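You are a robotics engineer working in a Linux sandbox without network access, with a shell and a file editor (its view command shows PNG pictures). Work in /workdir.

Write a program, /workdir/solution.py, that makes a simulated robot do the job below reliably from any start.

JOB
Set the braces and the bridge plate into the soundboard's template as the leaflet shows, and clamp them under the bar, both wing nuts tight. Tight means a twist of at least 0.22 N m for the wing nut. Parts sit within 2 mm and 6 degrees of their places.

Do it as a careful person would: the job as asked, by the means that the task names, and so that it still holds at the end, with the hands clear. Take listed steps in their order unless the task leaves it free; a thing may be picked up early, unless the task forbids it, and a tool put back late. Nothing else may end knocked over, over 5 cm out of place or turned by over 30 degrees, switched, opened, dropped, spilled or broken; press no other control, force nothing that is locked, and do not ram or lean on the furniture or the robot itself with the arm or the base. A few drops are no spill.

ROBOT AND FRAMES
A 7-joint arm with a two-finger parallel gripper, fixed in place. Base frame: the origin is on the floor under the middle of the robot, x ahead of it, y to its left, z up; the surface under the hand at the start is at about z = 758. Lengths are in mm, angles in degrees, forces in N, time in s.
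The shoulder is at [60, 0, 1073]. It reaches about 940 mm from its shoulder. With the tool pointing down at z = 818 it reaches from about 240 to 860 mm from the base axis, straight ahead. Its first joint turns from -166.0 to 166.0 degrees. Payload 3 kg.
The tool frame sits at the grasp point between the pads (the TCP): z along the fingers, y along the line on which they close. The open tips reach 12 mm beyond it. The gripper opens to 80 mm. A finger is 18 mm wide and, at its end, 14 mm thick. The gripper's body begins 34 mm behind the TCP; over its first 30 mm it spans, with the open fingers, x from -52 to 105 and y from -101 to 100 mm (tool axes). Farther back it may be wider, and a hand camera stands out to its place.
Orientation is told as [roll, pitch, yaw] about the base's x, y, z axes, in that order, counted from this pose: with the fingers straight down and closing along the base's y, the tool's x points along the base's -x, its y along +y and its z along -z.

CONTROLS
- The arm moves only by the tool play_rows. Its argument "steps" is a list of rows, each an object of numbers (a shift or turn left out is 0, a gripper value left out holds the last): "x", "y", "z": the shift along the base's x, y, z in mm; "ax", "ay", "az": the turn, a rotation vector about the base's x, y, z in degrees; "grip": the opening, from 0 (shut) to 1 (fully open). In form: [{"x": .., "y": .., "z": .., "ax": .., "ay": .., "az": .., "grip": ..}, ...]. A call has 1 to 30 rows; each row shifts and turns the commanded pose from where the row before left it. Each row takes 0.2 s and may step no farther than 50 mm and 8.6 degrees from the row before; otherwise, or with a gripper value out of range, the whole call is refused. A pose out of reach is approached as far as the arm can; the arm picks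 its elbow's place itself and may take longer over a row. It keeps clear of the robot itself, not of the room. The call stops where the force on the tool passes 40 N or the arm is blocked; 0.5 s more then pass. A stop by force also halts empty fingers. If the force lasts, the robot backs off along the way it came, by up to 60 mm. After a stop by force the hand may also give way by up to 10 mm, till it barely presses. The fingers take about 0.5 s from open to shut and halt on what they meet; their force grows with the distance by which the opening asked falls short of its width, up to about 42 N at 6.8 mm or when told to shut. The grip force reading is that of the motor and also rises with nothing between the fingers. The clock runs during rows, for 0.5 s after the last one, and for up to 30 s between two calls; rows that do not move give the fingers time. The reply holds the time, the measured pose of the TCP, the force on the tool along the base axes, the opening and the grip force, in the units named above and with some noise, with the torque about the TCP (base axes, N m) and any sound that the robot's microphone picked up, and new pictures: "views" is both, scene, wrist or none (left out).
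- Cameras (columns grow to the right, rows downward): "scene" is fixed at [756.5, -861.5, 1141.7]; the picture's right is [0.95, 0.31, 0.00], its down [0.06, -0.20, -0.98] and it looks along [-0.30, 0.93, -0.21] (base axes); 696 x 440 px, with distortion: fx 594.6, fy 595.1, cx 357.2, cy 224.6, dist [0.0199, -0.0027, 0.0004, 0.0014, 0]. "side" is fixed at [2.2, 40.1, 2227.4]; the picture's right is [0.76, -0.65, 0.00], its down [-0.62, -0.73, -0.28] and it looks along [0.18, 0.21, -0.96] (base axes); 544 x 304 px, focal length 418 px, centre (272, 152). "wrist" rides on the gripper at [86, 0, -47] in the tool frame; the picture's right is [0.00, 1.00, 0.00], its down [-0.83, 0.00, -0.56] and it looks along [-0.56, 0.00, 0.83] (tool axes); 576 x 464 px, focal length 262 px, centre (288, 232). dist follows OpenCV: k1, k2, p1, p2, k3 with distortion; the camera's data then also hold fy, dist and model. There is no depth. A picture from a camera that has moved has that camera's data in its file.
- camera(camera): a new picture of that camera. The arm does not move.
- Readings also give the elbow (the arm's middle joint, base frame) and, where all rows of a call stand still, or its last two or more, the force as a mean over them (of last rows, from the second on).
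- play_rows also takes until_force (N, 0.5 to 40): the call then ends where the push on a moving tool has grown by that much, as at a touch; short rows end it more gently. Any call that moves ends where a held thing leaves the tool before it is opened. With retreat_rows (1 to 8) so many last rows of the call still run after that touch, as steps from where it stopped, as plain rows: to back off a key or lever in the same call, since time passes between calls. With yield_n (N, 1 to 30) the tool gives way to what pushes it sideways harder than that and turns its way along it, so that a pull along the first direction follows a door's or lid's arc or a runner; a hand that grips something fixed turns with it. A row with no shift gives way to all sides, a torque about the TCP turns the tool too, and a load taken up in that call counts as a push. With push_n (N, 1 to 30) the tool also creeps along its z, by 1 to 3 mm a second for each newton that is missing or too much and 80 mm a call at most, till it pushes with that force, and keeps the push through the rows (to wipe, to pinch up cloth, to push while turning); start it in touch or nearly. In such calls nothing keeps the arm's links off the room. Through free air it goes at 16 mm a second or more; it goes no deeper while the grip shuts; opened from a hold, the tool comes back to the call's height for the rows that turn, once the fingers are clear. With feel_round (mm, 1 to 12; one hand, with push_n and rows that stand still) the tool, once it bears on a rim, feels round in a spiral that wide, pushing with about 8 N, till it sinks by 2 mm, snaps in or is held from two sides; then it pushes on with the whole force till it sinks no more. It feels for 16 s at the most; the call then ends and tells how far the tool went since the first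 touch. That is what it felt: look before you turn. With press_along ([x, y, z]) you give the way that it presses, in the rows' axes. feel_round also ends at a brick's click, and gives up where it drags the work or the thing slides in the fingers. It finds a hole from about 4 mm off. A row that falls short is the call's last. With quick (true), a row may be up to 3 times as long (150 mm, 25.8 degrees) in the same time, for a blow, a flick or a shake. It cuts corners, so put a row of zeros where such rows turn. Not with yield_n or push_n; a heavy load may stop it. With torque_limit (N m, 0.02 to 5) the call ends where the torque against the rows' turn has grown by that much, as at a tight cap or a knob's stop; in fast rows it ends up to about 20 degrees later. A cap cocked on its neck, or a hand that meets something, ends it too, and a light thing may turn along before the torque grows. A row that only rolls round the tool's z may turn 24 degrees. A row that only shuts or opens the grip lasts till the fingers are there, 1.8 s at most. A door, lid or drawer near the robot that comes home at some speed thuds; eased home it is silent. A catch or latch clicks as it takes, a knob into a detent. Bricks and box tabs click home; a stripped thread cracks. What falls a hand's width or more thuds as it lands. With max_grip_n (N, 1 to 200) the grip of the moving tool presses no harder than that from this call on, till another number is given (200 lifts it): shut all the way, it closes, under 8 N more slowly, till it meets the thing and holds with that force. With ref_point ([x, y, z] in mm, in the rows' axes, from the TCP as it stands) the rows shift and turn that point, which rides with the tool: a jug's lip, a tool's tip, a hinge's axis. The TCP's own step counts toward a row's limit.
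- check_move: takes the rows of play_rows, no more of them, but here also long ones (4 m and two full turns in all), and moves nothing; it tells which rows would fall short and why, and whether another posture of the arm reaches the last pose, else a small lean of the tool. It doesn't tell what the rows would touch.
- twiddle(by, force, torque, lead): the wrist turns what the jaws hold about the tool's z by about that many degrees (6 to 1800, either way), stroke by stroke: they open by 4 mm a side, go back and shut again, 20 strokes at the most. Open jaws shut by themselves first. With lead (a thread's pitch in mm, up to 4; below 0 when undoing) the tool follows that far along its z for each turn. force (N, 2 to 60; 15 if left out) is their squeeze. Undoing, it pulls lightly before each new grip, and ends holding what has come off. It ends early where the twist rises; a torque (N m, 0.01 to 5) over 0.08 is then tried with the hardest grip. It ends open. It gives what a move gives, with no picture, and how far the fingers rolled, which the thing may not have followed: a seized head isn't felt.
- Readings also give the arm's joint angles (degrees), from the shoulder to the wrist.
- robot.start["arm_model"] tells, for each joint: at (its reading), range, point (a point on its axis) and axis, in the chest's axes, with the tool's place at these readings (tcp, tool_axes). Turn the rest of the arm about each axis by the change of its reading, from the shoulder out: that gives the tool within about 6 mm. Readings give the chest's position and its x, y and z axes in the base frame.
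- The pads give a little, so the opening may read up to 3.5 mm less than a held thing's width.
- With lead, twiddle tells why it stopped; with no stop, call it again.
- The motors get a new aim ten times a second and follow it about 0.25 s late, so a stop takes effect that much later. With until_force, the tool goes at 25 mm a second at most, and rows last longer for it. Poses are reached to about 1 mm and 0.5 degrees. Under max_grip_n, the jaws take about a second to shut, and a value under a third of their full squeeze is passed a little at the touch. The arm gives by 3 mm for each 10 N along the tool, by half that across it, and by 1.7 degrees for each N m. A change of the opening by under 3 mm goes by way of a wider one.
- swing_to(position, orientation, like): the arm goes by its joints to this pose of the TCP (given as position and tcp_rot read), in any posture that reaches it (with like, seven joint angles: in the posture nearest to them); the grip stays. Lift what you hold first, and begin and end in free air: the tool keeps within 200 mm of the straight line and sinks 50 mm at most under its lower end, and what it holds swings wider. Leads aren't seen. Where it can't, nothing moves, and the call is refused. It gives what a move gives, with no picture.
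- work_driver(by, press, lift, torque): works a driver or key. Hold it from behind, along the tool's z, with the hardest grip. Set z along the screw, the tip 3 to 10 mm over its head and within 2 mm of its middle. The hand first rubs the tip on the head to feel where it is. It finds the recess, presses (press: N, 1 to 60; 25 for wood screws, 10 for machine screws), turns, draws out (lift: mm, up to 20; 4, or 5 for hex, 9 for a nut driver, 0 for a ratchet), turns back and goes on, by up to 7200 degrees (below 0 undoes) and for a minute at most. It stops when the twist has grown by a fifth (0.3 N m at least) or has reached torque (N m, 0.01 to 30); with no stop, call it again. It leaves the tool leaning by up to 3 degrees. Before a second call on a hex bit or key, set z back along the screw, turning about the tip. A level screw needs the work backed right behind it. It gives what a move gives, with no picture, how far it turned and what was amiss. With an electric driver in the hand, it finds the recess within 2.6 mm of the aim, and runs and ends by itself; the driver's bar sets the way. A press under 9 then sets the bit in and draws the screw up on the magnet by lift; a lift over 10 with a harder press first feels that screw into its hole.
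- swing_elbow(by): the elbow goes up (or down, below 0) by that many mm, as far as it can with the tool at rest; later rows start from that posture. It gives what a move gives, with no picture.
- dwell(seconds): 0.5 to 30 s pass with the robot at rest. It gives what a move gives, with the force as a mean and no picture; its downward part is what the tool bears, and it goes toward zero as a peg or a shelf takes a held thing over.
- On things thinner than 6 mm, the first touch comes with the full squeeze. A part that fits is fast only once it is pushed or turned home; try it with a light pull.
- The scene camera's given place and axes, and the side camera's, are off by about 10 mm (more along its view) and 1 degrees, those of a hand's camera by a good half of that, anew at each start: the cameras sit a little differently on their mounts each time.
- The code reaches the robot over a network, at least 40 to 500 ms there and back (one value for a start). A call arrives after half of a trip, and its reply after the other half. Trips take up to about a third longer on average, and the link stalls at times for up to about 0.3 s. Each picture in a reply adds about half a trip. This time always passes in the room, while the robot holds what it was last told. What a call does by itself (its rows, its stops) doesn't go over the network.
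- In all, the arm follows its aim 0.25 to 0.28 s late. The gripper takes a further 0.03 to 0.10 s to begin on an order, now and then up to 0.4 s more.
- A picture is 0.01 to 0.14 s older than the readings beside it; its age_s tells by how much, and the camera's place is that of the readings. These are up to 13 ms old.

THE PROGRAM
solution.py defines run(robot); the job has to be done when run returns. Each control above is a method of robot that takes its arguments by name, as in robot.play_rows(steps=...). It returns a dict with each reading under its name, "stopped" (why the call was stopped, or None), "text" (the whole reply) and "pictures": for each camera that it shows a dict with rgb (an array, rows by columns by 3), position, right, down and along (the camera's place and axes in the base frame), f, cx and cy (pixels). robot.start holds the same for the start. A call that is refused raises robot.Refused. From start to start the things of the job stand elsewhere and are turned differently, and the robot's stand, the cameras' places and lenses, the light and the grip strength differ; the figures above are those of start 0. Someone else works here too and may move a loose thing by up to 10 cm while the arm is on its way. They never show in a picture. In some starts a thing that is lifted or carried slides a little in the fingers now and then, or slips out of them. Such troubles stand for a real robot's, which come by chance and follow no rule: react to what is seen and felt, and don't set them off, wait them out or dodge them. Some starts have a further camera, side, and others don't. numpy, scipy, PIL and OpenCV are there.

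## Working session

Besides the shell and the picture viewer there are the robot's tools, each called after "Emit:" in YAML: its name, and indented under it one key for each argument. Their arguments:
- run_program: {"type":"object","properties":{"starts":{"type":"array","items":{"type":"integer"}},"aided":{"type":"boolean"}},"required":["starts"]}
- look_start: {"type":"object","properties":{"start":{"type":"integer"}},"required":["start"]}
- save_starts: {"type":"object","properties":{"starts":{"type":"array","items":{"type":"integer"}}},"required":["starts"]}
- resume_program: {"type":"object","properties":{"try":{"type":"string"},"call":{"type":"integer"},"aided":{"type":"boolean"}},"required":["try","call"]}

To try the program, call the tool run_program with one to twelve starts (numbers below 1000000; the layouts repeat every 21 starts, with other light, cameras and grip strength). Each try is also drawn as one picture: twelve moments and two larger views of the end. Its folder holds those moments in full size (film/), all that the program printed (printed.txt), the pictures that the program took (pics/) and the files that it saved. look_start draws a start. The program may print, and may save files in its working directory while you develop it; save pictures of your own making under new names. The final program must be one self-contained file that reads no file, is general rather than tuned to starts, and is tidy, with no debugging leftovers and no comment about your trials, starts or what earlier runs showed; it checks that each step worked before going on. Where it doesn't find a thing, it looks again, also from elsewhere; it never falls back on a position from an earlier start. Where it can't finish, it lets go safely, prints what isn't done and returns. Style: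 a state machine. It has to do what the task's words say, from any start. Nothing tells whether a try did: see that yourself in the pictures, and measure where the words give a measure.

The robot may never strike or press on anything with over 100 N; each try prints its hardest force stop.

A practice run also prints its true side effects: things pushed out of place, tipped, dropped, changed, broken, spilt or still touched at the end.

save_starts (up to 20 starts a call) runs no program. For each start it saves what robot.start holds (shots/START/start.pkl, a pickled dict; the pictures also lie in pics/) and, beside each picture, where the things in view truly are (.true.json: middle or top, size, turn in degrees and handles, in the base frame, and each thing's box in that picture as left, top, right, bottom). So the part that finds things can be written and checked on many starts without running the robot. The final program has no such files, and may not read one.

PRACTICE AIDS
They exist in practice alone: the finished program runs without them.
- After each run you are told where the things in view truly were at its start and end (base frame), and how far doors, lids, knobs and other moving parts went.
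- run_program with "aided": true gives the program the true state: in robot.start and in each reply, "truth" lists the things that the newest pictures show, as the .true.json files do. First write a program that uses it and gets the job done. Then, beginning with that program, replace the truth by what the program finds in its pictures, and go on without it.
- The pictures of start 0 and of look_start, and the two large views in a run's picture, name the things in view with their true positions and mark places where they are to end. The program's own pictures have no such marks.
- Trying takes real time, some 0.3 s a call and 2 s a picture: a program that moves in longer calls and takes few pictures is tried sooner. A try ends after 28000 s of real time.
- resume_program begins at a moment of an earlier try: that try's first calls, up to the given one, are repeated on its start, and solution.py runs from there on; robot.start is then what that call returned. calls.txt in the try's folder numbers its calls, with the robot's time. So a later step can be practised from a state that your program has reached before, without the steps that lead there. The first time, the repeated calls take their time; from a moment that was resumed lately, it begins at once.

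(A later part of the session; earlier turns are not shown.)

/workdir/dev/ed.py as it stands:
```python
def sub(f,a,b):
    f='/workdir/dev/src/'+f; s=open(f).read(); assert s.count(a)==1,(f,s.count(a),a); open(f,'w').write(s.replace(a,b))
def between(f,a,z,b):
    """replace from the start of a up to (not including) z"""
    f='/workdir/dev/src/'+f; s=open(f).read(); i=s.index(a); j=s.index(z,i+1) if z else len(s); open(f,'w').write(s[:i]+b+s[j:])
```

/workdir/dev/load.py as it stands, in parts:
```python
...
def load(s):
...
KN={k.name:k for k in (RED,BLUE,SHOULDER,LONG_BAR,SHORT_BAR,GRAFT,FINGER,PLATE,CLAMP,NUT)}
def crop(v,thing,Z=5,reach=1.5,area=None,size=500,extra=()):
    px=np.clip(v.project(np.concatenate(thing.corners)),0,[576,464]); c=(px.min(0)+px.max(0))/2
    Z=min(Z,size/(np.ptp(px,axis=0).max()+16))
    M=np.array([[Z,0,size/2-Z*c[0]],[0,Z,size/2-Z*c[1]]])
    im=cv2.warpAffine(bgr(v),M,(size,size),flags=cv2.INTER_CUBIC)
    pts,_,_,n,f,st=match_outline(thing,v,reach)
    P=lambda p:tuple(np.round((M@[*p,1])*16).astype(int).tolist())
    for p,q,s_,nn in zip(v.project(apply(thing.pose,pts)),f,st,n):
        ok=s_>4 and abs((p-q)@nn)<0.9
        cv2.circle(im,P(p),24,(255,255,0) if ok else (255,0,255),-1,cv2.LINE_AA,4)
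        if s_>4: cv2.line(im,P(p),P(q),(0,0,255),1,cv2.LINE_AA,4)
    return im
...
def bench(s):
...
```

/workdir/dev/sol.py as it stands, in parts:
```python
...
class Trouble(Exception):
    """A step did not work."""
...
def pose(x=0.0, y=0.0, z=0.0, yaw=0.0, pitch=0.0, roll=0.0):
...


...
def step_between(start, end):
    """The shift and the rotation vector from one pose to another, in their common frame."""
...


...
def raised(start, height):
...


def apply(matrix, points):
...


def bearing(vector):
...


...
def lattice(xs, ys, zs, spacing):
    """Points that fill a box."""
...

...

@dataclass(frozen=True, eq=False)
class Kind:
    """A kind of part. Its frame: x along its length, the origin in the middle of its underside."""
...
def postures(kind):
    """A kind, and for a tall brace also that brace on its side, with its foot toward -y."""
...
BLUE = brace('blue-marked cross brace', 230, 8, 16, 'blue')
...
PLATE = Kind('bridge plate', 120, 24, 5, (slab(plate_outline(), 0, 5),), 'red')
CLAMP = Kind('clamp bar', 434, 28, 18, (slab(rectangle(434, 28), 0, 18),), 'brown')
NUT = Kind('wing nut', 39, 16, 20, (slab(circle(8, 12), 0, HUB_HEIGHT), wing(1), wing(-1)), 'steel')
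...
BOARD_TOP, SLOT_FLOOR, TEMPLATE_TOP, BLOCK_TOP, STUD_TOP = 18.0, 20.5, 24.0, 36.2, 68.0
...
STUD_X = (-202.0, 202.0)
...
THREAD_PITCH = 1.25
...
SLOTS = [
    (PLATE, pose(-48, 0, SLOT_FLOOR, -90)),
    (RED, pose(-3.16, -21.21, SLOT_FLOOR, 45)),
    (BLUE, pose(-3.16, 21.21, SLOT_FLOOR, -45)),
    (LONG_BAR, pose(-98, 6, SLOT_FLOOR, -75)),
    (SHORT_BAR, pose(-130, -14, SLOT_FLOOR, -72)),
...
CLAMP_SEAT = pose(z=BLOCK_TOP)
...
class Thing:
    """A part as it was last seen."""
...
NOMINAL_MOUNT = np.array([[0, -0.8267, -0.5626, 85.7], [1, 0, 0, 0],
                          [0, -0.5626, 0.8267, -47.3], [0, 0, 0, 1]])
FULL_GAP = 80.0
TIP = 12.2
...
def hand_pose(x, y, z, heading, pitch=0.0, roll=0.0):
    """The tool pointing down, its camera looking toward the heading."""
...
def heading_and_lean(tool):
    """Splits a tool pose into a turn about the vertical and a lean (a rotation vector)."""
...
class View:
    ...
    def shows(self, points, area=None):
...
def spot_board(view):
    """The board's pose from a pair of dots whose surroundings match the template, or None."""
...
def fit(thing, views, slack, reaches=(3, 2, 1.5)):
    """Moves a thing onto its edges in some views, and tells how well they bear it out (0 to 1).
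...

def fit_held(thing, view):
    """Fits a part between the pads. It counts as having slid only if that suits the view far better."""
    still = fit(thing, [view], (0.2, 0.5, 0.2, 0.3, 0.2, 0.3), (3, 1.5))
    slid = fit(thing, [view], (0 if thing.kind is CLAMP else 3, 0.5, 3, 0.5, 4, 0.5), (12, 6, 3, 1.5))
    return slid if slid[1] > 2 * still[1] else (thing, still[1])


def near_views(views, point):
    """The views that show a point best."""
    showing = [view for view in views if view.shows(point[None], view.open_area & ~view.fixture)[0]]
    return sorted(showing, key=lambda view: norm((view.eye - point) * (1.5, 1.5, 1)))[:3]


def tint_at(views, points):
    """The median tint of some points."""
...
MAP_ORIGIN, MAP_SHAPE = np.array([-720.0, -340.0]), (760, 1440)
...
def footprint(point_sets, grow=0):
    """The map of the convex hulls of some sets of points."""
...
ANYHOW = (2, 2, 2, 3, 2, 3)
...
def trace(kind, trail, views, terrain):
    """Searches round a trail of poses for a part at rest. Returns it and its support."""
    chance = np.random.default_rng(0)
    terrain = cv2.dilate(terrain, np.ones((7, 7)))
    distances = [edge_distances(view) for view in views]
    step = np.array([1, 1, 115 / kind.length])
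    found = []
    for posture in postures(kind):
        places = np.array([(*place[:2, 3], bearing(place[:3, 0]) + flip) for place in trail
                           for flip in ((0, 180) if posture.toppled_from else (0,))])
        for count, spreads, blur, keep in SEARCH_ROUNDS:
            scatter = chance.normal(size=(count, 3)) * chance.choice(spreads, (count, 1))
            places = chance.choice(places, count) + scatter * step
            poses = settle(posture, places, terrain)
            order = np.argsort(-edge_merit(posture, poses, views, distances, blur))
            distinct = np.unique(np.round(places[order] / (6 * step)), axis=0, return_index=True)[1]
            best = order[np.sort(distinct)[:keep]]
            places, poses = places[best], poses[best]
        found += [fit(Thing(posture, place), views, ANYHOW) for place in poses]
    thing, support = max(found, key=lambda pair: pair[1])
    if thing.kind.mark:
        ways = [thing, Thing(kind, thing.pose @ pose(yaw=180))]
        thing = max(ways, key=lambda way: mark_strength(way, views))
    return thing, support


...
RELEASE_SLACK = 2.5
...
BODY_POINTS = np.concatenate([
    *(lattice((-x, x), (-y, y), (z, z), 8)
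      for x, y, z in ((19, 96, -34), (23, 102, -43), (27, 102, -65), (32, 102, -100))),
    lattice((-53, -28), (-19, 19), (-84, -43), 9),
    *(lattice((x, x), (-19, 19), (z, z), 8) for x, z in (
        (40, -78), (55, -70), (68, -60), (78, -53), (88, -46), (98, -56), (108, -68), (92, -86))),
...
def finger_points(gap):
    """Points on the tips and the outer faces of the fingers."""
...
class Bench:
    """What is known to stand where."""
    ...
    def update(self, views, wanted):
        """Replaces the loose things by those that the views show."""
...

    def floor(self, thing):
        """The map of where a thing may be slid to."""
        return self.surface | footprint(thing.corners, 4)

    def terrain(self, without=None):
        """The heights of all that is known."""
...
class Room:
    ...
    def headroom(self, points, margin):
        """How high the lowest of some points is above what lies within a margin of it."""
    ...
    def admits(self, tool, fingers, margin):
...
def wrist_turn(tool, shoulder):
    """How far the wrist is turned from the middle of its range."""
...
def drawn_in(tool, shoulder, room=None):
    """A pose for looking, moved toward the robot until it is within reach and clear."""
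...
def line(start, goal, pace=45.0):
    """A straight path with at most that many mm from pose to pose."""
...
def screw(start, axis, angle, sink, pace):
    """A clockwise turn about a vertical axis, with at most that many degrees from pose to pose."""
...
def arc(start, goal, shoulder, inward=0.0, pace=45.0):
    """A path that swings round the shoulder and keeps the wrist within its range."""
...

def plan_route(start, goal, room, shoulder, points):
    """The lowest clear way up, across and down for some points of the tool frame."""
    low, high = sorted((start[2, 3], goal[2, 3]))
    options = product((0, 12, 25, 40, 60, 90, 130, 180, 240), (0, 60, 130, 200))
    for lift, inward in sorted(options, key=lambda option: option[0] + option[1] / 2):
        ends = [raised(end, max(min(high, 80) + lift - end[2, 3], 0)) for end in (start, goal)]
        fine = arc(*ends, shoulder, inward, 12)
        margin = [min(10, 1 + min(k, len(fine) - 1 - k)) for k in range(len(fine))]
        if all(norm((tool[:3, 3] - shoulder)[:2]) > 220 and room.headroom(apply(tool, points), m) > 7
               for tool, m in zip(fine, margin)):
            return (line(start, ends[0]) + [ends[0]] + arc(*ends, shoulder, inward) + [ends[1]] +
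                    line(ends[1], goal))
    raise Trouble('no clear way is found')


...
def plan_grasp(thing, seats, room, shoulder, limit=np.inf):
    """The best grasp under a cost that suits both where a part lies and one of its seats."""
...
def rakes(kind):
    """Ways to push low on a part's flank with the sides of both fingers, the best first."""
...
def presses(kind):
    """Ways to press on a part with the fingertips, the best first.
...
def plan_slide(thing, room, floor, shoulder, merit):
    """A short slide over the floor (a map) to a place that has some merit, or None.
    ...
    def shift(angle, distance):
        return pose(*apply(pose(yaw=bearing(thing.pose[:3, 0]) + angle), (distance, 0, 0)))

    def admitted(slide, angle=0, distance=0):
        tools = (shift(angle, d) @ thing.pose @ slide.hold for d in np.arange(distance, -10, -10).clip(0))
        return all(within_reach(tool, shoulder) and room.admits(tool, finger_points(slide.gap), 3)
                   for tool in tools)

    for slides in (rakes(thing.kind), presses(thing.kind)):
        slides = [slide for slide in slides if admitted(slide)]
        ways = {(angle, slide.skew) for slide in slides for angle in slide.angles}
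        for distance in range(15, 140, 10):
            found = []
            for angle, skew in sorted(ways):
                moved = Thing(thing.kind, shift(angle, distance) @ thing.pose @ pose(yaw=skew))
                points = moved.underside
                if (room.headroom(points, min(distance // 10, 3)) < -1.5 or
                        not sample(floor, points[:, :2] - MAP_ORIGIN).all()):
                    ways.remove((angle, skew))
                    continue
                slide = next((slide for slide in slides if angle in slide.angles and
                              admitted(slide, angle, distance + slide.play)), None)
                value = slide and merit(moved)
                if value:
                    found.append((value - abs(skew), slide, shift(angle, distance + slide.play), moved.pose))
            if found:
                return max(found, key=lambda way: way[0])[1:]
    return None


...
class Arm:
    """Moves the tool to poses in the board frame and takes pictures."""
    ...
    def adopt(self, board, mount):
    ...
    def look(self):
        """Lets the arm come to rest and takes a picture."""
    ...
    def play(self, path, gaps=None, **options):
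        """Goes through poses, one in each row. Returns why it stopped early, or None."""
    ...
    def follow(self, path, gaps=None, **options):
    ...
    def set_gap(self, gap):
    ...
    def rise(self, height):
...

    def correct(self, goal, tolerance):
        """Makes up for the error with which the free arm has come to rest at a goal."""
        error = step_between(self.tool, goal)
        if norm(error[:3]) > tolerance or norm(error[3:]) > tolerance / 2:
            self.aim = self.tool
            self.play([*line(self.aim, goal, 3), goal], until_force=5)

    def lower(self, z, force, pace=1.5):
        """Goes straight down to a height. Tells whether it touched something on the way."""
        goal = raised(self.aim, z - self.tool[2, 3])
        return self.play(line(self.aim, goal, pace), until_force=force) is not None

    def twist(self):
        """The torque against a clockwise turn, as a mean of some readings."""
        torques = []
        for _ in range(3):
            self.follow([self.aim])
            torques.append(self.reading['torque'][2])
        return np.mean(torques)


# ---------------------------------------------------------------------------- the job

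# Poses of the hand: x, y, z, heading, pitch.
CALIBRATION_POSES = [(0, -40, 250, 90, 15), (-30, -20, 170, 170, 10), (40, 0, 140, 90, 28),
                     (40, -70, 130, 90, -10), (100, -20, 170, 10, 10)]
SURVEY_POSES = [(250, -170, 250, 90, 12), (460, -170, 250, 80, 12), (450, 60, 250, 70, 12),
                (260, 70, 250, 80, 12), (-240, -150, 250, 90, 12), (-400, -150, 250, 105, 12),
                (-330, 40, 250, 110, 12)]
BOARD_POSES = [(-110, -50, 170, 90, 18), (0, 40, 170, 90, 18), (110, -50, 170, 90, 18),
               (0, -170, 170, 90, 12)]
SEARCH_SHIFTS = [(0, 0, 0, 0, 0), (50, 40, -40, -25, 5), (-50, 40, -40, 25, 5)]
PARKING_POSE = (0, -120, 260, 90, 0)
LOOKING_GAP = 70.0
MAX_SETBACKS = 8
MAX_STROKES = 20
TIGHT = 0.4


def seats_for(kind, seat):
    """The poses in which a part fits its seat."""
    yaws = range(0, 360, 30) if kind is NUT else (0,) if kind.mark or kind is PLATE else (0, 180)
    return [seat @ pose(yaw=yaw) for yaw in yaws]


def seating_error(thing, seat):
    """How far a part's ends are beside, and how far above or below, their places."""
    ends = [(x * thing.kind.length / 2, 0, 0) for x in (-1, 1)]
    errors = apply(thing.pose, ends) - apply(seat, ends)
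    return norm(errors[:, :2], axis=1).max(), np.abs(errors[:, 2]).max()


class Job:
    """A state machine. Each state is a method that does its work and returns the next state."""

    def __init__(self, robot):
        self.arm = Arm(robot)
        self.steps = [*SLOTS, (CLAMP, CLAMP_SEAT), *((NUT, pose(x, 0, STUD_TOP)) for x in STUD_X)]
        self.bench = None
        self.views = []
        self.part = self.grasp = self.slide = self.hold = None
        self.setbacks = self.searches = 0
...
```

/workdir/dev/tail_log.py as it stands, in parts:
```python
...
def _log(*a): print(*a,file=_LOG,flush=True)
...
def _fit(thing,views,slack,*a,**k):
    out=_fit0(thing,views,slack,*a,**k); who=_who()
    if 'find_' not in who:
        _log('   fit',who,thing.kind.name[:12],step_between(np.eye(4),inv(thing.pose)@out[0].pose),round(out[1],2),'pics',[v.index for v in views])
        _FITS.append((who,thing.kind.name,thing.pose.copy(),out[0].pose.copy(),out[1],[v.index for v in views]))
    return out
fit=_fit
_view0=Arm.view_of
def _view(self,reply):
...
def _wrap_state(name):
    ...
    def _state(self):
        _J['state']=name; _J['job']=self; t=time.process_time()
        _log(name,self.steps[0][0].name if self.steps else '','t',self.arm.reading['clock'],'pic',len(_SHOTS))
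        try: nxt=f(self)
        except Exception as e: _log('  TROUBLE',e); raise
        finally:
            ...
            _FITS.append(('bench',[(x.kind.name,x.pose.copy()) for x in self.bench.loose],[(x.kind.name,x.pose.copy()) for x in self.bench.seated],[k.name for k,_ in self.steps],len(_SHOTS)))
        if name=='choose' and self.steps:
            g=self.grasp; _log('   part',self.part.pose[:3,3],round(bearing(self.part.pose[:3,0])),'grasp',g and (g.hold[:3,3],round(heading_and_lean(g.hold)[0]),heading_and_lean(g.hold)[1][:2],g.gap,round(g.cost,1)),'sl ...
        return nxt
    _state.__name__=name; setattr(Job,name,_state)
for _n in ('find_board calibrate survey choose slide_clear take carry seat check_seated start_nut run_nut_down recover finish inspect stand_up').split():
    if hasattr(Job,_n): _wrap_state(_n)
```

```bash
cd /workdir; python3 - <<'E'
import sys; sys.path.insert(0,'dev')
from ed import *
sub('40_plan.py',"    for slides in (rakes(thing.kind), presses(thing.kind)):\n","    square = [slide for slide in rakes(thing.kind) if not slide.skew]\n    for slides in (square, rakes(thing.kind), presses(thing.kind)):\n")
sub('40_plan.py',"value - abs(skew), slide","value, slide")
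sub('40_plan.py',"def plan_route(start, goal, room, shoulder, points):","def plan_route(start, goal, room, shoulder, points, pace):")
sub('40_plan.py',"""            return (line(start, ends[0]) + [ends[0]] + arc(*ends, shoulder, inward) + [ends[1]] +
                    line(ends[1], goal))""","""            return (line(start, ends[0], pace) + [ends[0]] + arc(*ends, shoulder, inward, pace) +
                    [ends[1]] + line(ends[1], goal, pace))""")
sub('30_fit.py','''def fit_held(thing, view):
    """Fits a part between the pads. It counts as having slid only if that suits the view far better."""''','''def fit_held(thing, view, odds):
    """Fits a part between the pads. It has slid if that suits the view better by some odds."""''')
sub('30_fit.py',"slid[1] > 2 * still[1]","slid[1] > odds * still[1]")
sub('30_fit.py',"""def near_views(views, point):
    \"\"\"The views that show a point best.\"\"\"
    showing = [view for view in views if view.shows(point[None], view.open_area & ~view.fixture)[0]]
    return sorted(showing, key=lambda view: norm((view.eye - point) * (1.5, 1.5, 1)))[:3]
""","""def near_views(views, point):
    \"\"\"The views that show a point best.\"\"\"
    on_board = point[2] >= BOARD_TOP
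    showing = [view for view in views
               if view.shows(point[None], view.open_area & (on_board | ~view.fixture))[0]]
    return sorted(showing, key=lambda view: norm((view.eye - point) * (1.5, 1.5, 1)))[:3]
""")
sub('35_trace.py',"fit(Thing(posture, place), views, ANYHOW) for","fit(Thing(posture, place), views, ANYHOW, (5, 3, 2, 1.5)) for")
between('50_arm.py',"    def correct(","    def lower(",'''    def correct(self, goal, tolerance):
        """Makes up for the error with which the free arm has come to rest at a goal."""
        for bound in tolerance * np.array([1, 2, 3]):
            error = step_between(self.tool, goal)
            if norm(error[:3]) < bound and norm(error[3:]) < bound / 2:
                return
            self.aim = self.tool
            if self.play([*line(self.aim, goal, 3), goal], until_force=5):
                return

''')
sub('50_arm.py',"    def twist(self):",'''    def press(self, path, force, **options):
        """Goes through poses while pushing straight down. Returns why it stopped early, or None."""
        return self.play(path, push_n=force, press_along=[0, 0, -1], **options)

    def twist(self):''')
open('dev/src/60_job.py','w').write('''# ---------------------------------------------------------------------------- the job

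# Poses of the hand: x, y, z, heading, pitch.
CALIBRATION_POSES = [(0, -40, 250, 90, 15), (-30, -20, 170, 170, 10), (40, 0, 140, 90, 28),
                     (40, -70, 130, 90, -10), (100, -20, 170, 10, 10)]
SURVEY_POSES = [(250, -170, 250, 90, 12), (460, -170, 250, 80, 12), (450, 60, 250, 70, 12),
                (260, 70, 250, 80, 12), (-240, -150, 250, 90, 12), (-400, -150, 250, 105, 12),
                (-330, 40, 250, 110, 12)]
BOARD_POSES = [(-110, -50, 170, 90, 18), (0, 40, 170, 90, 18), (110, -50, 170, 90, 18),
               (0, -170, 170, 90, 12)]
SEARCH_SHIFTS = [(0, 0, 0, 0, 0), (50, 40, -40, -25, 5), (-50, 40, -40, 25, 5)]
PARKING_POSE = (0, -120, 260, 90, 0)
LOOKING_GAP = 70.0
TURNING_GAP = 50.0
NEAR_SEAT = (1.5, 1.5, 2, 2, 2, 1)
MAX_SETBACKS = 10
MAX_ROUNDS = 16
MAX_STROKES = 20
NUT_SEAT = BLOCK_TOP + CLAMP.height
TIGHT = 0.4


def seats_for(kind, seat):
    """The poses in which a part fits its seat."""
    yaws = range(0, 360, 30) if kind is NUT else (0,) if kind.mark or kind is PLATE else (0, 180)
    return [seat @ pose(yaw=yaw) for yaw in yaws]


def is_seated(thing, seat):
    """Whether both ends and the top of a part are where they belong."""
    kind = thing.kind
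    if kind is NUT or kind.toppled_from:
        return False
    points = [(-kind.length / 2, 0, 0), (kind.length / 2, 0, 0), (0, 0, kind.height)]
    errors = [apply(thing.pose, points) - apply(way, points) for way in seats_for(kind, seat)]
    return min(np.abs(error).max() for error in errors) < (3 if kind is CLAMP else 1.8)


def approach_height(kind):
    """How high above its seat a part is clear of what it has to go into."""
    return {BLUE: 23, CLAMP: STUD_TOP - BLOCK_TOP + 8}.get(kind, 10)


class Job:
    """A state machine. Each state is a method that does its work and returns the next state."""

    def __init__(self, robot):
        self.arm = Arm(robot)
        self.steps = [*SLOTS, (CLAMP, CLAMP_SEAT), *((NUT, pose(x, 0, STUD_TOP)) for x in STUD_X)]
        self.slack_nuts = []    # the nuts on the studs that have yet to be found tight
        self.bench = None
        self.views = []
        self.part = self.grasp = self.slide = None
        self.hold = None        # the tool's pose in the frame of the part that it holds
        self.trail = []         # poses round which the part in work is to be looked for
        self.setbacks = self.rounds = self.surveys = 0

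    def run(self):
        state = self.find_board
        while state:
            try:
                state = state()
            except (Trouble, self.arm.robot.Refused) as trouble:
                print(f'{state.__name__}: {trouble}')
                self.setbacks += 1
                if state == self.finish:
                    break
                state = self.recover if self.setbacks <= MAX_SETBACKS else self.finish
        undone = [kind.name for kind, _ in self.steps] + ['tightening a wing nut'] * len(self.slack_nuts)
        if undone:
            print('Not done:', ', '.join(undone))

    # ------------------------------------------------------------------------ helpers

    @property
    def held(self):
        return Thing(self.part.kind, self.arm.tool @ inv(self.hold))

    def travel(self, goal, gap=None):
        """Takes the hand to a pose, gently if it holds something."""
        arm = self.arm
        if self.bench is None:
            return arm.follow(arc(arm.aim, goal, arm.shoulder), [gap])
        points, pace = [BODY_POINTS, finger_points(round(arm.gap)), finger_points(gap or 0)], 45
        if self.hold is not None:
            points.append(Thing(self.part.kind, inv(self.hold)).underside)
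            pace = 20
        path = plan_route(arm.aim, goal, self.bench.room(), arm.shoulder, np.concatenate(points), pace)
        if self.hold is not None:
            self.trail += [tool @ inv(self.hold) for tool in path]
        arm.follow(path, [gap])

    def look_from(self, poses):
        views = []
        for tool in poses:
            self.travel(drawn_in(tool, self.arm.shoulder, self.bench and self.bench.room()), FULL_GAP)
            views.append(self.arm.look())
        return views

    def look_round(self, place, span, sides=(-55, 55)):
        """Views from above of a stretch of some length along a pose's x axis."""
        yaw = bearing(place[:3, 0])
        heading = min((yaw, yaw + 180), key=lambda heading: abs(
            wrist_turn(hand_pose(*place[:3, 3], heading), self.arm.shoulder)))
        return self.look_from([pose(*place[:3, 3], heading) @
                               hand_pose(15 - 0.2 * span + 40 * (side == 0), side, 60 + 0.3 * span, 0)
                               for side in sides])

    def hover(self, hold):
        """Comes above a way to touch the part, and makes sure that the part is still there."""
        tool, room, fingers = self.part.pose @ hold, self.bench.room(), finger_points(LOOKING_GAP)
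        height = next((h for h in (50, 65) if room.admits(raised(tool, h), fingers, 5)), 80)
        self.trail = [self.part.pose]
        self.travel(raised(tool, height), LOOKING_GAP)
        view = self.arm.look()
        slack = (0, 1, 0, 0, 0, 1) if self.part.kind is CLAMP else (1.5, 1.5, 0, 0, 0, 2)
        seen, support = fit(self.part, [view], slack, (6, 3, 1.5))
        if support < 0.15:
            raise Trouble(f'the {self.part.kind.name} is not where it was')
        self.part.pose = seen.pose
        self.surveys = 0
        return seen.pose @ hold

    def come_near(self, tool, gap):
        """Sets the opening, and comes down to just above all that lies round the fingers' goal."""
        arm = self.arm
        above = raised(tool, 6 - self.bench.room().headroom(apply(tool, finger_points(gap)), 8))
        arm.set_gap(gap)
        arm.follow([*line(arm.aim, above, 20), above])
        arm.correct(above, 0.7)

    def come_down(self, tool, gap):
        self.come_near(tool, gap)
        self.arm.lower(tool[2, 3], 5, 5)
        if self.arm.tool[2, 3] > tool[2, 3] + 3:
            raise Trouble('something is in the way of the fingers')
        self.arm.correct(tool, 0.9)

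    def check_grip(self):
        if not -3.6 < self.arm.gap - self.part.kind.width < 1.5:
            raise Trouble(f'the {self.part.kind.name} is not between the fingers')

    def regard_held(self, odds=2):
        """Measures how the part sits in the hand."""
        view = self.arm.look()
        self.check_grip()
        seen, support = fit_held(self.held, view, odds)
        if support < 0.1:
            raise Trouble(f'the {self.part.kind.name} is not recognised in the hand')
        self.hold = inv(seen.pose) @ view.tool

    def let_go(self):
        self.trail = [self.held.pose]
        self.arm.set_gap(self.part.kind.width + 2 * RELEASE_SLACK)
        self.hold = None
        self.arm.rise(40)

    def step_done(self, thing):
        self.bench.seated.append(thing)
        self.steps.pop(0)
        self.trail = []
        self.setbacks = self.rounds = 0

    def candidates(self):
        """The loose things that the next step can use."""
        return [thing for thing in self.bench.loose if thing.kind in postures(self.steps[0][0])]

    def pick_up_trail(self, trail, views):
        """Looks for the next step's part round a trail. Tells whether it is found."""
        kind, seat = self.steps[0]
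        found = [trace(kind, trail, views, self.bench.terrain())]
        if kind is not NUT:
            found.append(fit(Thing(kind, seat), views, NEAR_SEAT, (7, 4, 2, 1.5)))
        thing, support = max(found, key=lambda pair: pair[1] + 0.05 * is_seated(pair[0], seat))
        if support > 0.45:
            self.bench.add(thing)
        return support > 0.45

    # ------------------------------------------------------------------------ looking

    def find_board(self):
        arm = self.arm
        azimuth = bearing(arm.tool[:3, 3] - arm.shoulder)
        board = spot_board(arm.first_view) if not self.setbacks else None
        for radius, turn in product((420, 540), (0, 35, -35, 70, -70, 105, -105)):
            if board is not None:
                break
            place = arm.shoulder + apply(pose(yaw=azimuth + turn), (radius, 0, 0))
            self.travel(hand_pose(*place, azimuth + turn, 10))
            board = spot_board(arm.look())
        if board is None:
            raise Trouble('the template is not seen')
        arm.adopt(board, NOMINAL_MOUNT)
        return self.calibrate

    def calibrate(self):
        self.views = self.look_from([hand_pose(*numbers) for numbers in CALIBRATION_POSES])
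        self.arm.adopt(*calibrate(self.views, self.arm.board))
        return self.survey

    def survey(self):
        """Looks over the whole bench, each time from other places."""
        shift = SEARCH_SHIFTS[self.surveys % len(SEARCH_SHIFTS)]
        poses = SURVEY_POSES + (BOARD_POSES if self.bench else [])
        views = self.views + self.look_from([hand_pose(*np.add(numbers, shift)) for numbers in poses])
        self.views = []
        self.surveys += 1
        self.bench = self.bench or Bench(views)
        wanted = [kind for kind, _ in self.steps]
        self.bench.update(views, wanted)
        for trail in filter(None, [self.trail, *self.bench.leads()]):
            if len(self.candidates()) < wanted.count(wanted[0]):
                near = near_views(views, np.mean([place[:3, 3] for place in trail], axis=0))
                if len(near) > 1:
                    self.pick_up_trail(trail, near)
        return self.choose

    def search(self):
        """Looks closely for the part in work, which has moved without the hand holding it."""
        points = np.array([place[:3, 3] for place in self.trail])
        middle = pose(*points.mean(0)[:2], min(points[:, 2].min(), 30), bearing(self.trail[-1][:3, 0]))
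        span = min(self.steps[0][0].length + norm(np.ptp(points[:, :2], axis=0)) + 30, 330)
        views = self.look_round(middle, span, (-70, 0, 70))
        self.bench.loose = [thing for thing in self.bench.loose if thing is not self.part]
        return self.choose if self.pick_up_trail(self.trail, views) else self.survey

    def choose(self):
        """Picks the part for the next step, and the way to get hold of it."""
        self.rounds += 1
        if self.rounds > MAX_ROUNDS or not self.steps + self.slack_nuts:
            return self.finish
        if self.slack_nuts:
            return self.run_nut_down
        kind, seat = self.steps[0]
        seats, shoulder = seats_for(kind, seat), self.arm.shoulder
        rooms = {thing: self.bench.room(thing) for thing in self.candidates()}
        if not rooms:
            print(f'The {kind.name} is not found.')
            return self.survey if self.surveys < len(SEARCH_SHIFTS) else self.finish
        for thing in rooms:
            if is_seated(thing, seat):
                self.bench.loose.remove(thing)
                self.step_done(Thing(kind, seat))
                return self.inspect if self.steps[0][0] is CLAMP else self.choose
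        grasps = {thing: plan_grasp(thing, seats, room, shoulder) for thing, room in rooms.items()}
        self.part = min(grasps, key=lambda thing: (
            thing.pose[2, 3] < 5, grasps[thing].cost if grasps[thing] else np.inf))
        self.grasp = grasps[self.part]
        if self.grasp and self.grasp.cost < 17:
            return self.take

        def ease(moved):
            grasp = plan_grasp(moved, seats, room, shoulder, 12)
            return grasp and 13 - grasp.cost

        def nearness(moved):
            gain = norm(self.part.pose[:2, 3] - shoulder[:2]) - norm(moved.pose[:2, 3] - shoulder[:2])
            return gain > 45 and gain

        room, floor = rooms[self.part], self.bench.floor(self.part)
        self.slide = plan_slide(self.part, room, floor, shoulder, ease)
        if not self.slide and self.grasp:
            return self.take
        self.slide = self.slide or plan_slide(self.part, room, floor, shoulder, nearness)
        if not self.slide:
            raise Trouble(f'the hand has no room at the {kind.name}')
        return self.slide_clear

    def inspect(self):
        """Before the bar goes on: any part that has left its slot is to be set again."""
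        views = self.look_from([hand_pose(*numbers) for numbers in BOARD_POSES])
        for thing in self.bench.seated[::-1]:
            seen, support = fit(thing, near_views(views, thing.pose[:3, 3]), NEAR_SEAT)
            if support < 0.4 or not is_seated(seen, thing.pose):
                self.bench.seated.remove(thing)
                self.steps.insert(0, (thing.kind, thing.pose))
                self.trail = [thing.pose]
        return self.search if self.trail else self.choose

    # ------------------------------------------------------------------------ handling

    def slide_clear(self):
        """Slides a part that the fingers cannot get round into the open."""
        arm, part = self.arm, self.part
        slide, shift, goal = self.slide
        tool = self.hover(slide.hold)
        self.trail += line(part.pose, goal, 5)
        if slide.play:
            self.come_down(tool, slide.gap)
            start = arm.aim
            arm.play(line(start, shift @ start, 5), until_force=8)
            arm.follow(line(arm.aim, start, 3)[:1])
        else:
            self.come_near(tool, slide.gap)
            if not arm.lower(tool[2, 3] - 4, 2) or arm.tool[2, 3] > tool[2, 3] + 3:
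                raise Trouble(f'the top of the {part.kind.name} is not felt')
            arm.press([arm.aim] * 4 + line(arm.aim, shift @ arm.aim, 4), 4)
        arm.rise(30)
        return self.search

    def take(self):
        arm, part, grasp = self.arm, self.part, self.grasp
        self.come_down(self.hover(grasp.hold), grasp.gap)
        arm.set_gap(0)
        self.check_grip()
        offset = step_between(grasp.hold, inv(part.pose) @ arm.tool)
        self.hold = pose(offset[0], 0, offset[2]) @ grasp.hold
        self.bench.loose.remove(part)
        arm.rise(12)
        self.regard_held()
        return self.carry

    def carry(self):
        kind = self.part.kind
        if kind is NUT:
            stud = self.steps[0][1][:3, 3]
            turn = self.stroke_end(stud) + 180 - heading_and_lean(self.hold)[0]
            self.grasp.seat = pose(*stud, turn)
            for place in way_round_board(self.held.pose[:2, 3], stud):
                turn = bearing(place - self.arm.shoulder[:2]) + 45 - heading_and_lean(self.hold)[0]
                self.travel(pose(*place, 22, turn) @ self.hold)
        self.travel(raised(self.grasp.seat @ self.hold, approach_height(kind)))
        return self.start_nut if kind is NUT else self.seat

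    def line_up(self, attempt):
        """Brings the held part just above its seat. Returns the tool's pose for the seated part."""
        arm, height = self.arm, approach_height(self.part.kind)
        if attempt:
            arm.rise(self.grasp.seat[2, 3] + height - self.held.pose[2, 3])
        self.regard_held(odds=1 if attempt else 2)
        goal = self.grasp.seat @ self.hold
        above = raised(goal, height - 3)
        arm.follow([*line(arm.aim, above, 10), above])
        arm.correct(above, 0.5)
        return goal

    def seat(self):
        """Lowers the part, and feels round wherever it bears on a rim."""
        arm = self.arm
        for attempt in range(3):
            goal = self.line_up(attempt)
            tips = apply(goal, finger_points(self.part.kind.width))
            home = goal[2, 3] + max(TEMPLATE_TOP - tips[:, 2].min(), 0)
            for _ in range(4):
                arm.lower(home - 3, 3)
                before = arm.tool[2, 3]
                if before > home + 1:
                    arm.press([arm.aim] * 2, 8, feel_round=4 if self.part.kind is CLAMP else 3)
                if norm((arm.tool - goal)[:2, 3]) > 5:
                    break
                if arm.tool[2, 3] < home + 1 + 0.5 * attempt:
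                    return self.check_seated
                if arm.tool[2, 3] > before - 1.5:
                    break
        raise Trouble(f'the {self.part.kind.name} does not go into its place')

    def check_seated(self):
        self.let_go()
        self.part = Thing(self.part.kind, self.grasp.seat)
        self.bench.loose.append(self.part)
        views = self.look_round(self.part.pose, min(self.part.kind.length, 230))
        seen, support = fit(self.part, views, NEAR_SEAT, (7, 4, 2, 1.5))
        return self.choose if support > 0.45 and is_seated(seen, self.part.pose) else self.search

    # ------------------------------------------------------------------------ the nuts

    def stroke_end(self, stud):
        """The heading at which a clockwise stroke of the wrist ends."""
        return bearing(stud - self.arm.shoulder) - 45

    def start_nut(self):
        """Sets the nut on its stud and turns it under a light push until the thread takes it."""
        arm, axis = self.arm, self.grasp.seat[:2, 3]
        for attempt in range(3):
            goal = self.line_up(attempt)
            arm.lower(goal[2, 3] - 7, 3)
            if attempt:
                arm.press([arm.aim] * 2, 5, feel_round=2)
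            arm.press(screw(arm.aim, axis, 180, 0, 8), 4)
            if arm.tool[2, 3] < goal[2, 3] - 3.5:
                nut = Thing(NUT, pose(*axis, self.held.pose[2, 3], bearing(self.held.pose[:3, 0])))
                arm.set_gap(TURNING_GAP)
                self.hold = None
                self.step_done(nut)
                self.slack_nuts = [thing for thing in self.bench.seated[::-1] if thing.kind is NUT]
                return self.run_nut_down
            arm.rise(approach_height(NUT))
            arm.follow(screw(arm.aim, axis, -180, 0, 8))
        raise Trouble('the wing nut does not go onto its stud')

    def run_nut_down(self):
        """Half a turn at a time, with the fingers on the hub, until the nut is tight."""
        arm, nut = self.arm, self.slack_nuts[0]
        axis, last = nut.pose[:2, 3], self.stroke_end(nut.pose[:3, 3])

        def tool_at(turn):
            return hand_pose(*axis, NUT_SEAT + TIP + 4, last + turn)

        def turn_left():
            return (heading_and_lean(arm.aim)[0] - last + 60) % 360 - 60

        if norm(arm.tool[:2, 3] - axis) > 15 or arm.tool[2, 3] > STUD_TOP + 30:
            self.travel(raised(tool_at(90), 40), TURNING_GAP)
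            arm.lower(tool_at(90)[2, 3], 5, 5)
        arm.follow(line(arm.aim, tool_at(turn_left()), 5))
        arm.correct(tool_at(turn_left()), 0.5)
        for _ in range(MAX_STROKES):
            turn = (bearing(nut.pose[:3, 0]) - last - 30) % 180 + 30
            arm.follow(screw(arm.aim, axis, turn_left() - turn, arm.aim[2, 3] - tool_at(0)[2, 3], 22.5))
            arm.play([arm.aim], [0])
            if arm.gap < NUT.width - 4:
                self.bench.seated.remove(nut)
                self.slack_nuts = []
                self.steps.insert(0, (NUT, pose(*axis, STUD_TOP)))
                self.trail = [nut.pose]
                raise Trouble('the wing nut has come off its stud')
            pace = 22.5 if nut.pose[2, 3] > NUT_SEAT + 2.5 else 9
            tight = (arm.play(screw(arm.aim, axis, turn, turn * THREAD_PITCH / 360, pace), torque_limit=0.2)
                     and self.tighten(axis, turn_left() + 15))
            z = nut.pose[2, 3] - (turn - turn_left()) * THREAD_PITCH / 360
            nut.pose = pose(*axis, max(z, NUT_SEAT), last + turn_left())
            arm.set_gap(TURNING_GAP)
            if tight and z < NUT_SEAT + 4:
                arm.rise(45)
                self.slack_nuts.pop(0)
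                return self.choose
            if tight:
                break
        raise Trouble('the wing nut does not get tight on the bar')

    def tighten(self, axis, angle):
        """Turns on in small steps, by an angle at most. Tells whether the nut is tight."""
        arm = self.arm
        for tool in screw(arm.aim, axis, max(angle, 3), 0, 3):
            if arm.reading['torque'][2] > TIGHT - 0.05 and arm.twist() > TIGHT:
                return True
            arm.follow([tool])
        return False

    # ------------------------------------------------------------------------ trouble and end

    def clear_hand(self):
        """Sets what the hand holds down where it came from, and lifts the empty hand."""
        arm = self.arm
        if self.hold is not None and arm.gap > self.part.kind.width - 3.6:
            back = self.part.pose @ self.hold
            self.travel(raised(back, 15))
            arm.lower(back[2, 3] - 4, 3)
            self.let_go()
        elif self.hold is not None:
            self.trail = last_stretch(self.trail, self.held.pose)
        elif arm.gap > 1:
            arm.set_gap(arm.gap + 2 * RELEASE_SLACK)
        self.hold = None
        arm.rise(max(130 - arm.tool[2, 3], 0) if self.bench else 0)

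    def recover(self):
        had_part = self.hold is not None
        self.clear_hand()
        if self.bench is None:
            self.arm.adopt(np.eye(4), NOMINAL_MOUNT)
            return self.find_board
        return self.run_nut_down if self.slack_nuts else self.search if had_part else self.survey

    def finish(self):
        try:
            self.clear_hand()
        except Trouble:
            self.arm.lower(TIP, 3, 5)
            self.arm.set_gap(self.arm.gap + 2 * RELEASE_SLACK)
            self.hold = None
        if self.bench:
            self.travel(hand_pose(*PARKING_POSE), FULL_GAP)


def run(robot):
    Job(robot).run()
''')
sub('40_plan.py',"@dataclass\nclass Grasp:",'''def way_round_board(start, stud):
    """Places over the level bench by which a nut gets to a stud; a fall does least harm there."""
    side = np.sign(stud[0])
    if norm(start, np.inf) < 225 and abs(start[1]) < 142:
        return []
    front = [(x, -185) for x in side * np.array([-265, 0, 265]) if side * x > side * start[0]]
    return np.array([*front * bool(side * start[0] < 225 and (start[1] < 142 or side * start[0] < 0)),
                     (side * 265, 0)])


def last_stretch(trail, end):
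    """The poses of a trail that led up to a pose on it. A fall is noticed about that late."""
    distances = np.array([norm(step_between(place, end)) for place in trail])
    return [place for place, distance in zip(trail[:distances.argmin()], distances) if distance < 110] + [end]


@dataclass
class Grasp:''')
sub('40_plan.py',"    def floor(self, thing):",'''    def add(self, thing):
        self.loose.append(thing)
        self.clutter &= ~footprint(thing.corners, 16)

    def leads(self):
        """Trails for a part that is missing: through unknown things, and all over the board."""
        count, _, stats, centres = cv2.connectedComponentsWithStats(np.uint8(self.clutter & self.region))
        yaws = range(0, 180, 10)
        trails = [[pose(*centres[i] + MAP_ORIGIN, 0, yaw) for yaw in yaws]
                  for i in range(1, count) if stats[i, 4] > 150]
        return trails + [[pose(*point, yaw) for point in lattice((x, x + 100), (y, y + 120), (24, 24), 25)
                          for yaw in yaws] for x in (-230, -110, 10, 130) for y in (-130, 10)]

    def floor(self, thing):''')
sub('40_plan.py',"""        return self.surface | footprint(thing.corners, 4)""","""        level = self.surface if thing.pose[2, 3] < 5 else self.fixed == TEMPLATE_TOP
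        return level | footprint(thing.corners, 4)""")
s=open('dev/tail_log.py').read()
s=s.replace("'slide',nxt==self.slide_clear and self.slide.shift[:2,3]","'slide',nxt==self.slide_clear and (self.slide[0].play,self.slide[0].skew,heading_and_lean(self.slide[0].hold)[1][:2],self.slide[1][:2,3])")
s=s.replace("if name=='choose' and self.steps:","if name=='choose' and nxt in(self.take,self.slide_clear):").replace("finish inspect stand_up","finish inspect stand_up search set_aside")
s=s.replace("if 'find_' not in who:","if 'find_' not in who and 'trace' not in who:")
s=s.replace("_view0=Arm.view_of","""_trace0=trace
def trace(kind,trail,views,terrain):
    th,s=_trace0(kind,trail,views,terrain); j=_J['job']
    _log('   trace',kind.name[:12],'from',trail[0][:3,3],'to',trail[-1][:3,3],round(bearing(trail[-1][:3,0])),'->',th.pose[:3,3],Rotation.from_matrix(th.pose[:3,:3]).as_euler('xyz',degrees=True),'LYING'*bool(th.kind.toppled_from),round(s,2),'pics',[v.index for v in views])
    _FITS.append(('trace',kind.name+'~'*bool(th.kind.toppled_from),trail[-1],th.pose.copy(),s,[v.index for v in views],trail,[(x.kind.name,x.pose.copy()) for x in j.bench.loose+j.bench.seated]))
    return th,s
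_view0=Arm.view_of""")
s=s.replace("_FITS.append((who,thing.kind.name,","_FITS.append((who,thing.kind.name+'~'*bool(thing.kind.toppled_from),")
open('dev/tail_log.py','w').write(s)
s=open('dev/load.py').read()
s=s.replace("def crop(","KN.update({k.name+'~':postures(k)[-1] for k in list(KN.values())})\ndef crop(")
open('dev/load.py','w').write(s)
E
python3 dev/build.py log; python3 -m pyflakes dev/sol.py 2>/dev/null || python3 -c "import ast;ast.parse(open('/workdir/solution.py').read())"
```

```text
(no output)
```

```bash
cd /workdir && ls dev dev/src && wc -l dev/src/* solution.py && ls runs 2>/dev/null | tail -5
```

```text
dev:
a.py
b.py
ba8.pkl
base.py
build.py
c.py
d.py
e.py
ed.py
f.py
fitgeo.py
g.py
geo.py
h.py
i.py
init.pkl
lay.py
lg.sh
load.py
m_scene_0.png
m_scene_1.png
m_scene_2.png
m_side_0.png
m_side_1.png
m_side_2.png
m_wrist_0.png
m_wrist_1.png
m_wrist_2.png
mont.py
show.py
show2.py
show3.py
sol.py
src
src_ctx3
t.png
t2.png
tail_lib.py
tail_log.py
tail_survey.py
tail_x1.py
tail_x2.py
tail_x3.py
tail_x4.py
tail_x5.py
tile.py

dev/src:
10_model.py
20_view.py
30_fit.py
35_trace.py
40_plan.py
50_arm.py
60_job.py
   278 dev/src/10_model.py
   238 dev/src/20_view.py
   291 dev/src/30_fit.py
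    87 dev/src/35_trace.py
   363 dev/src/40_plan.py
   112 dev/src/50_arm.py
   477 dev/src/60_job.py
  1903 solution.py
  3749 total
017_start20
017_start3
017_start7
017_start9
018_start0
```

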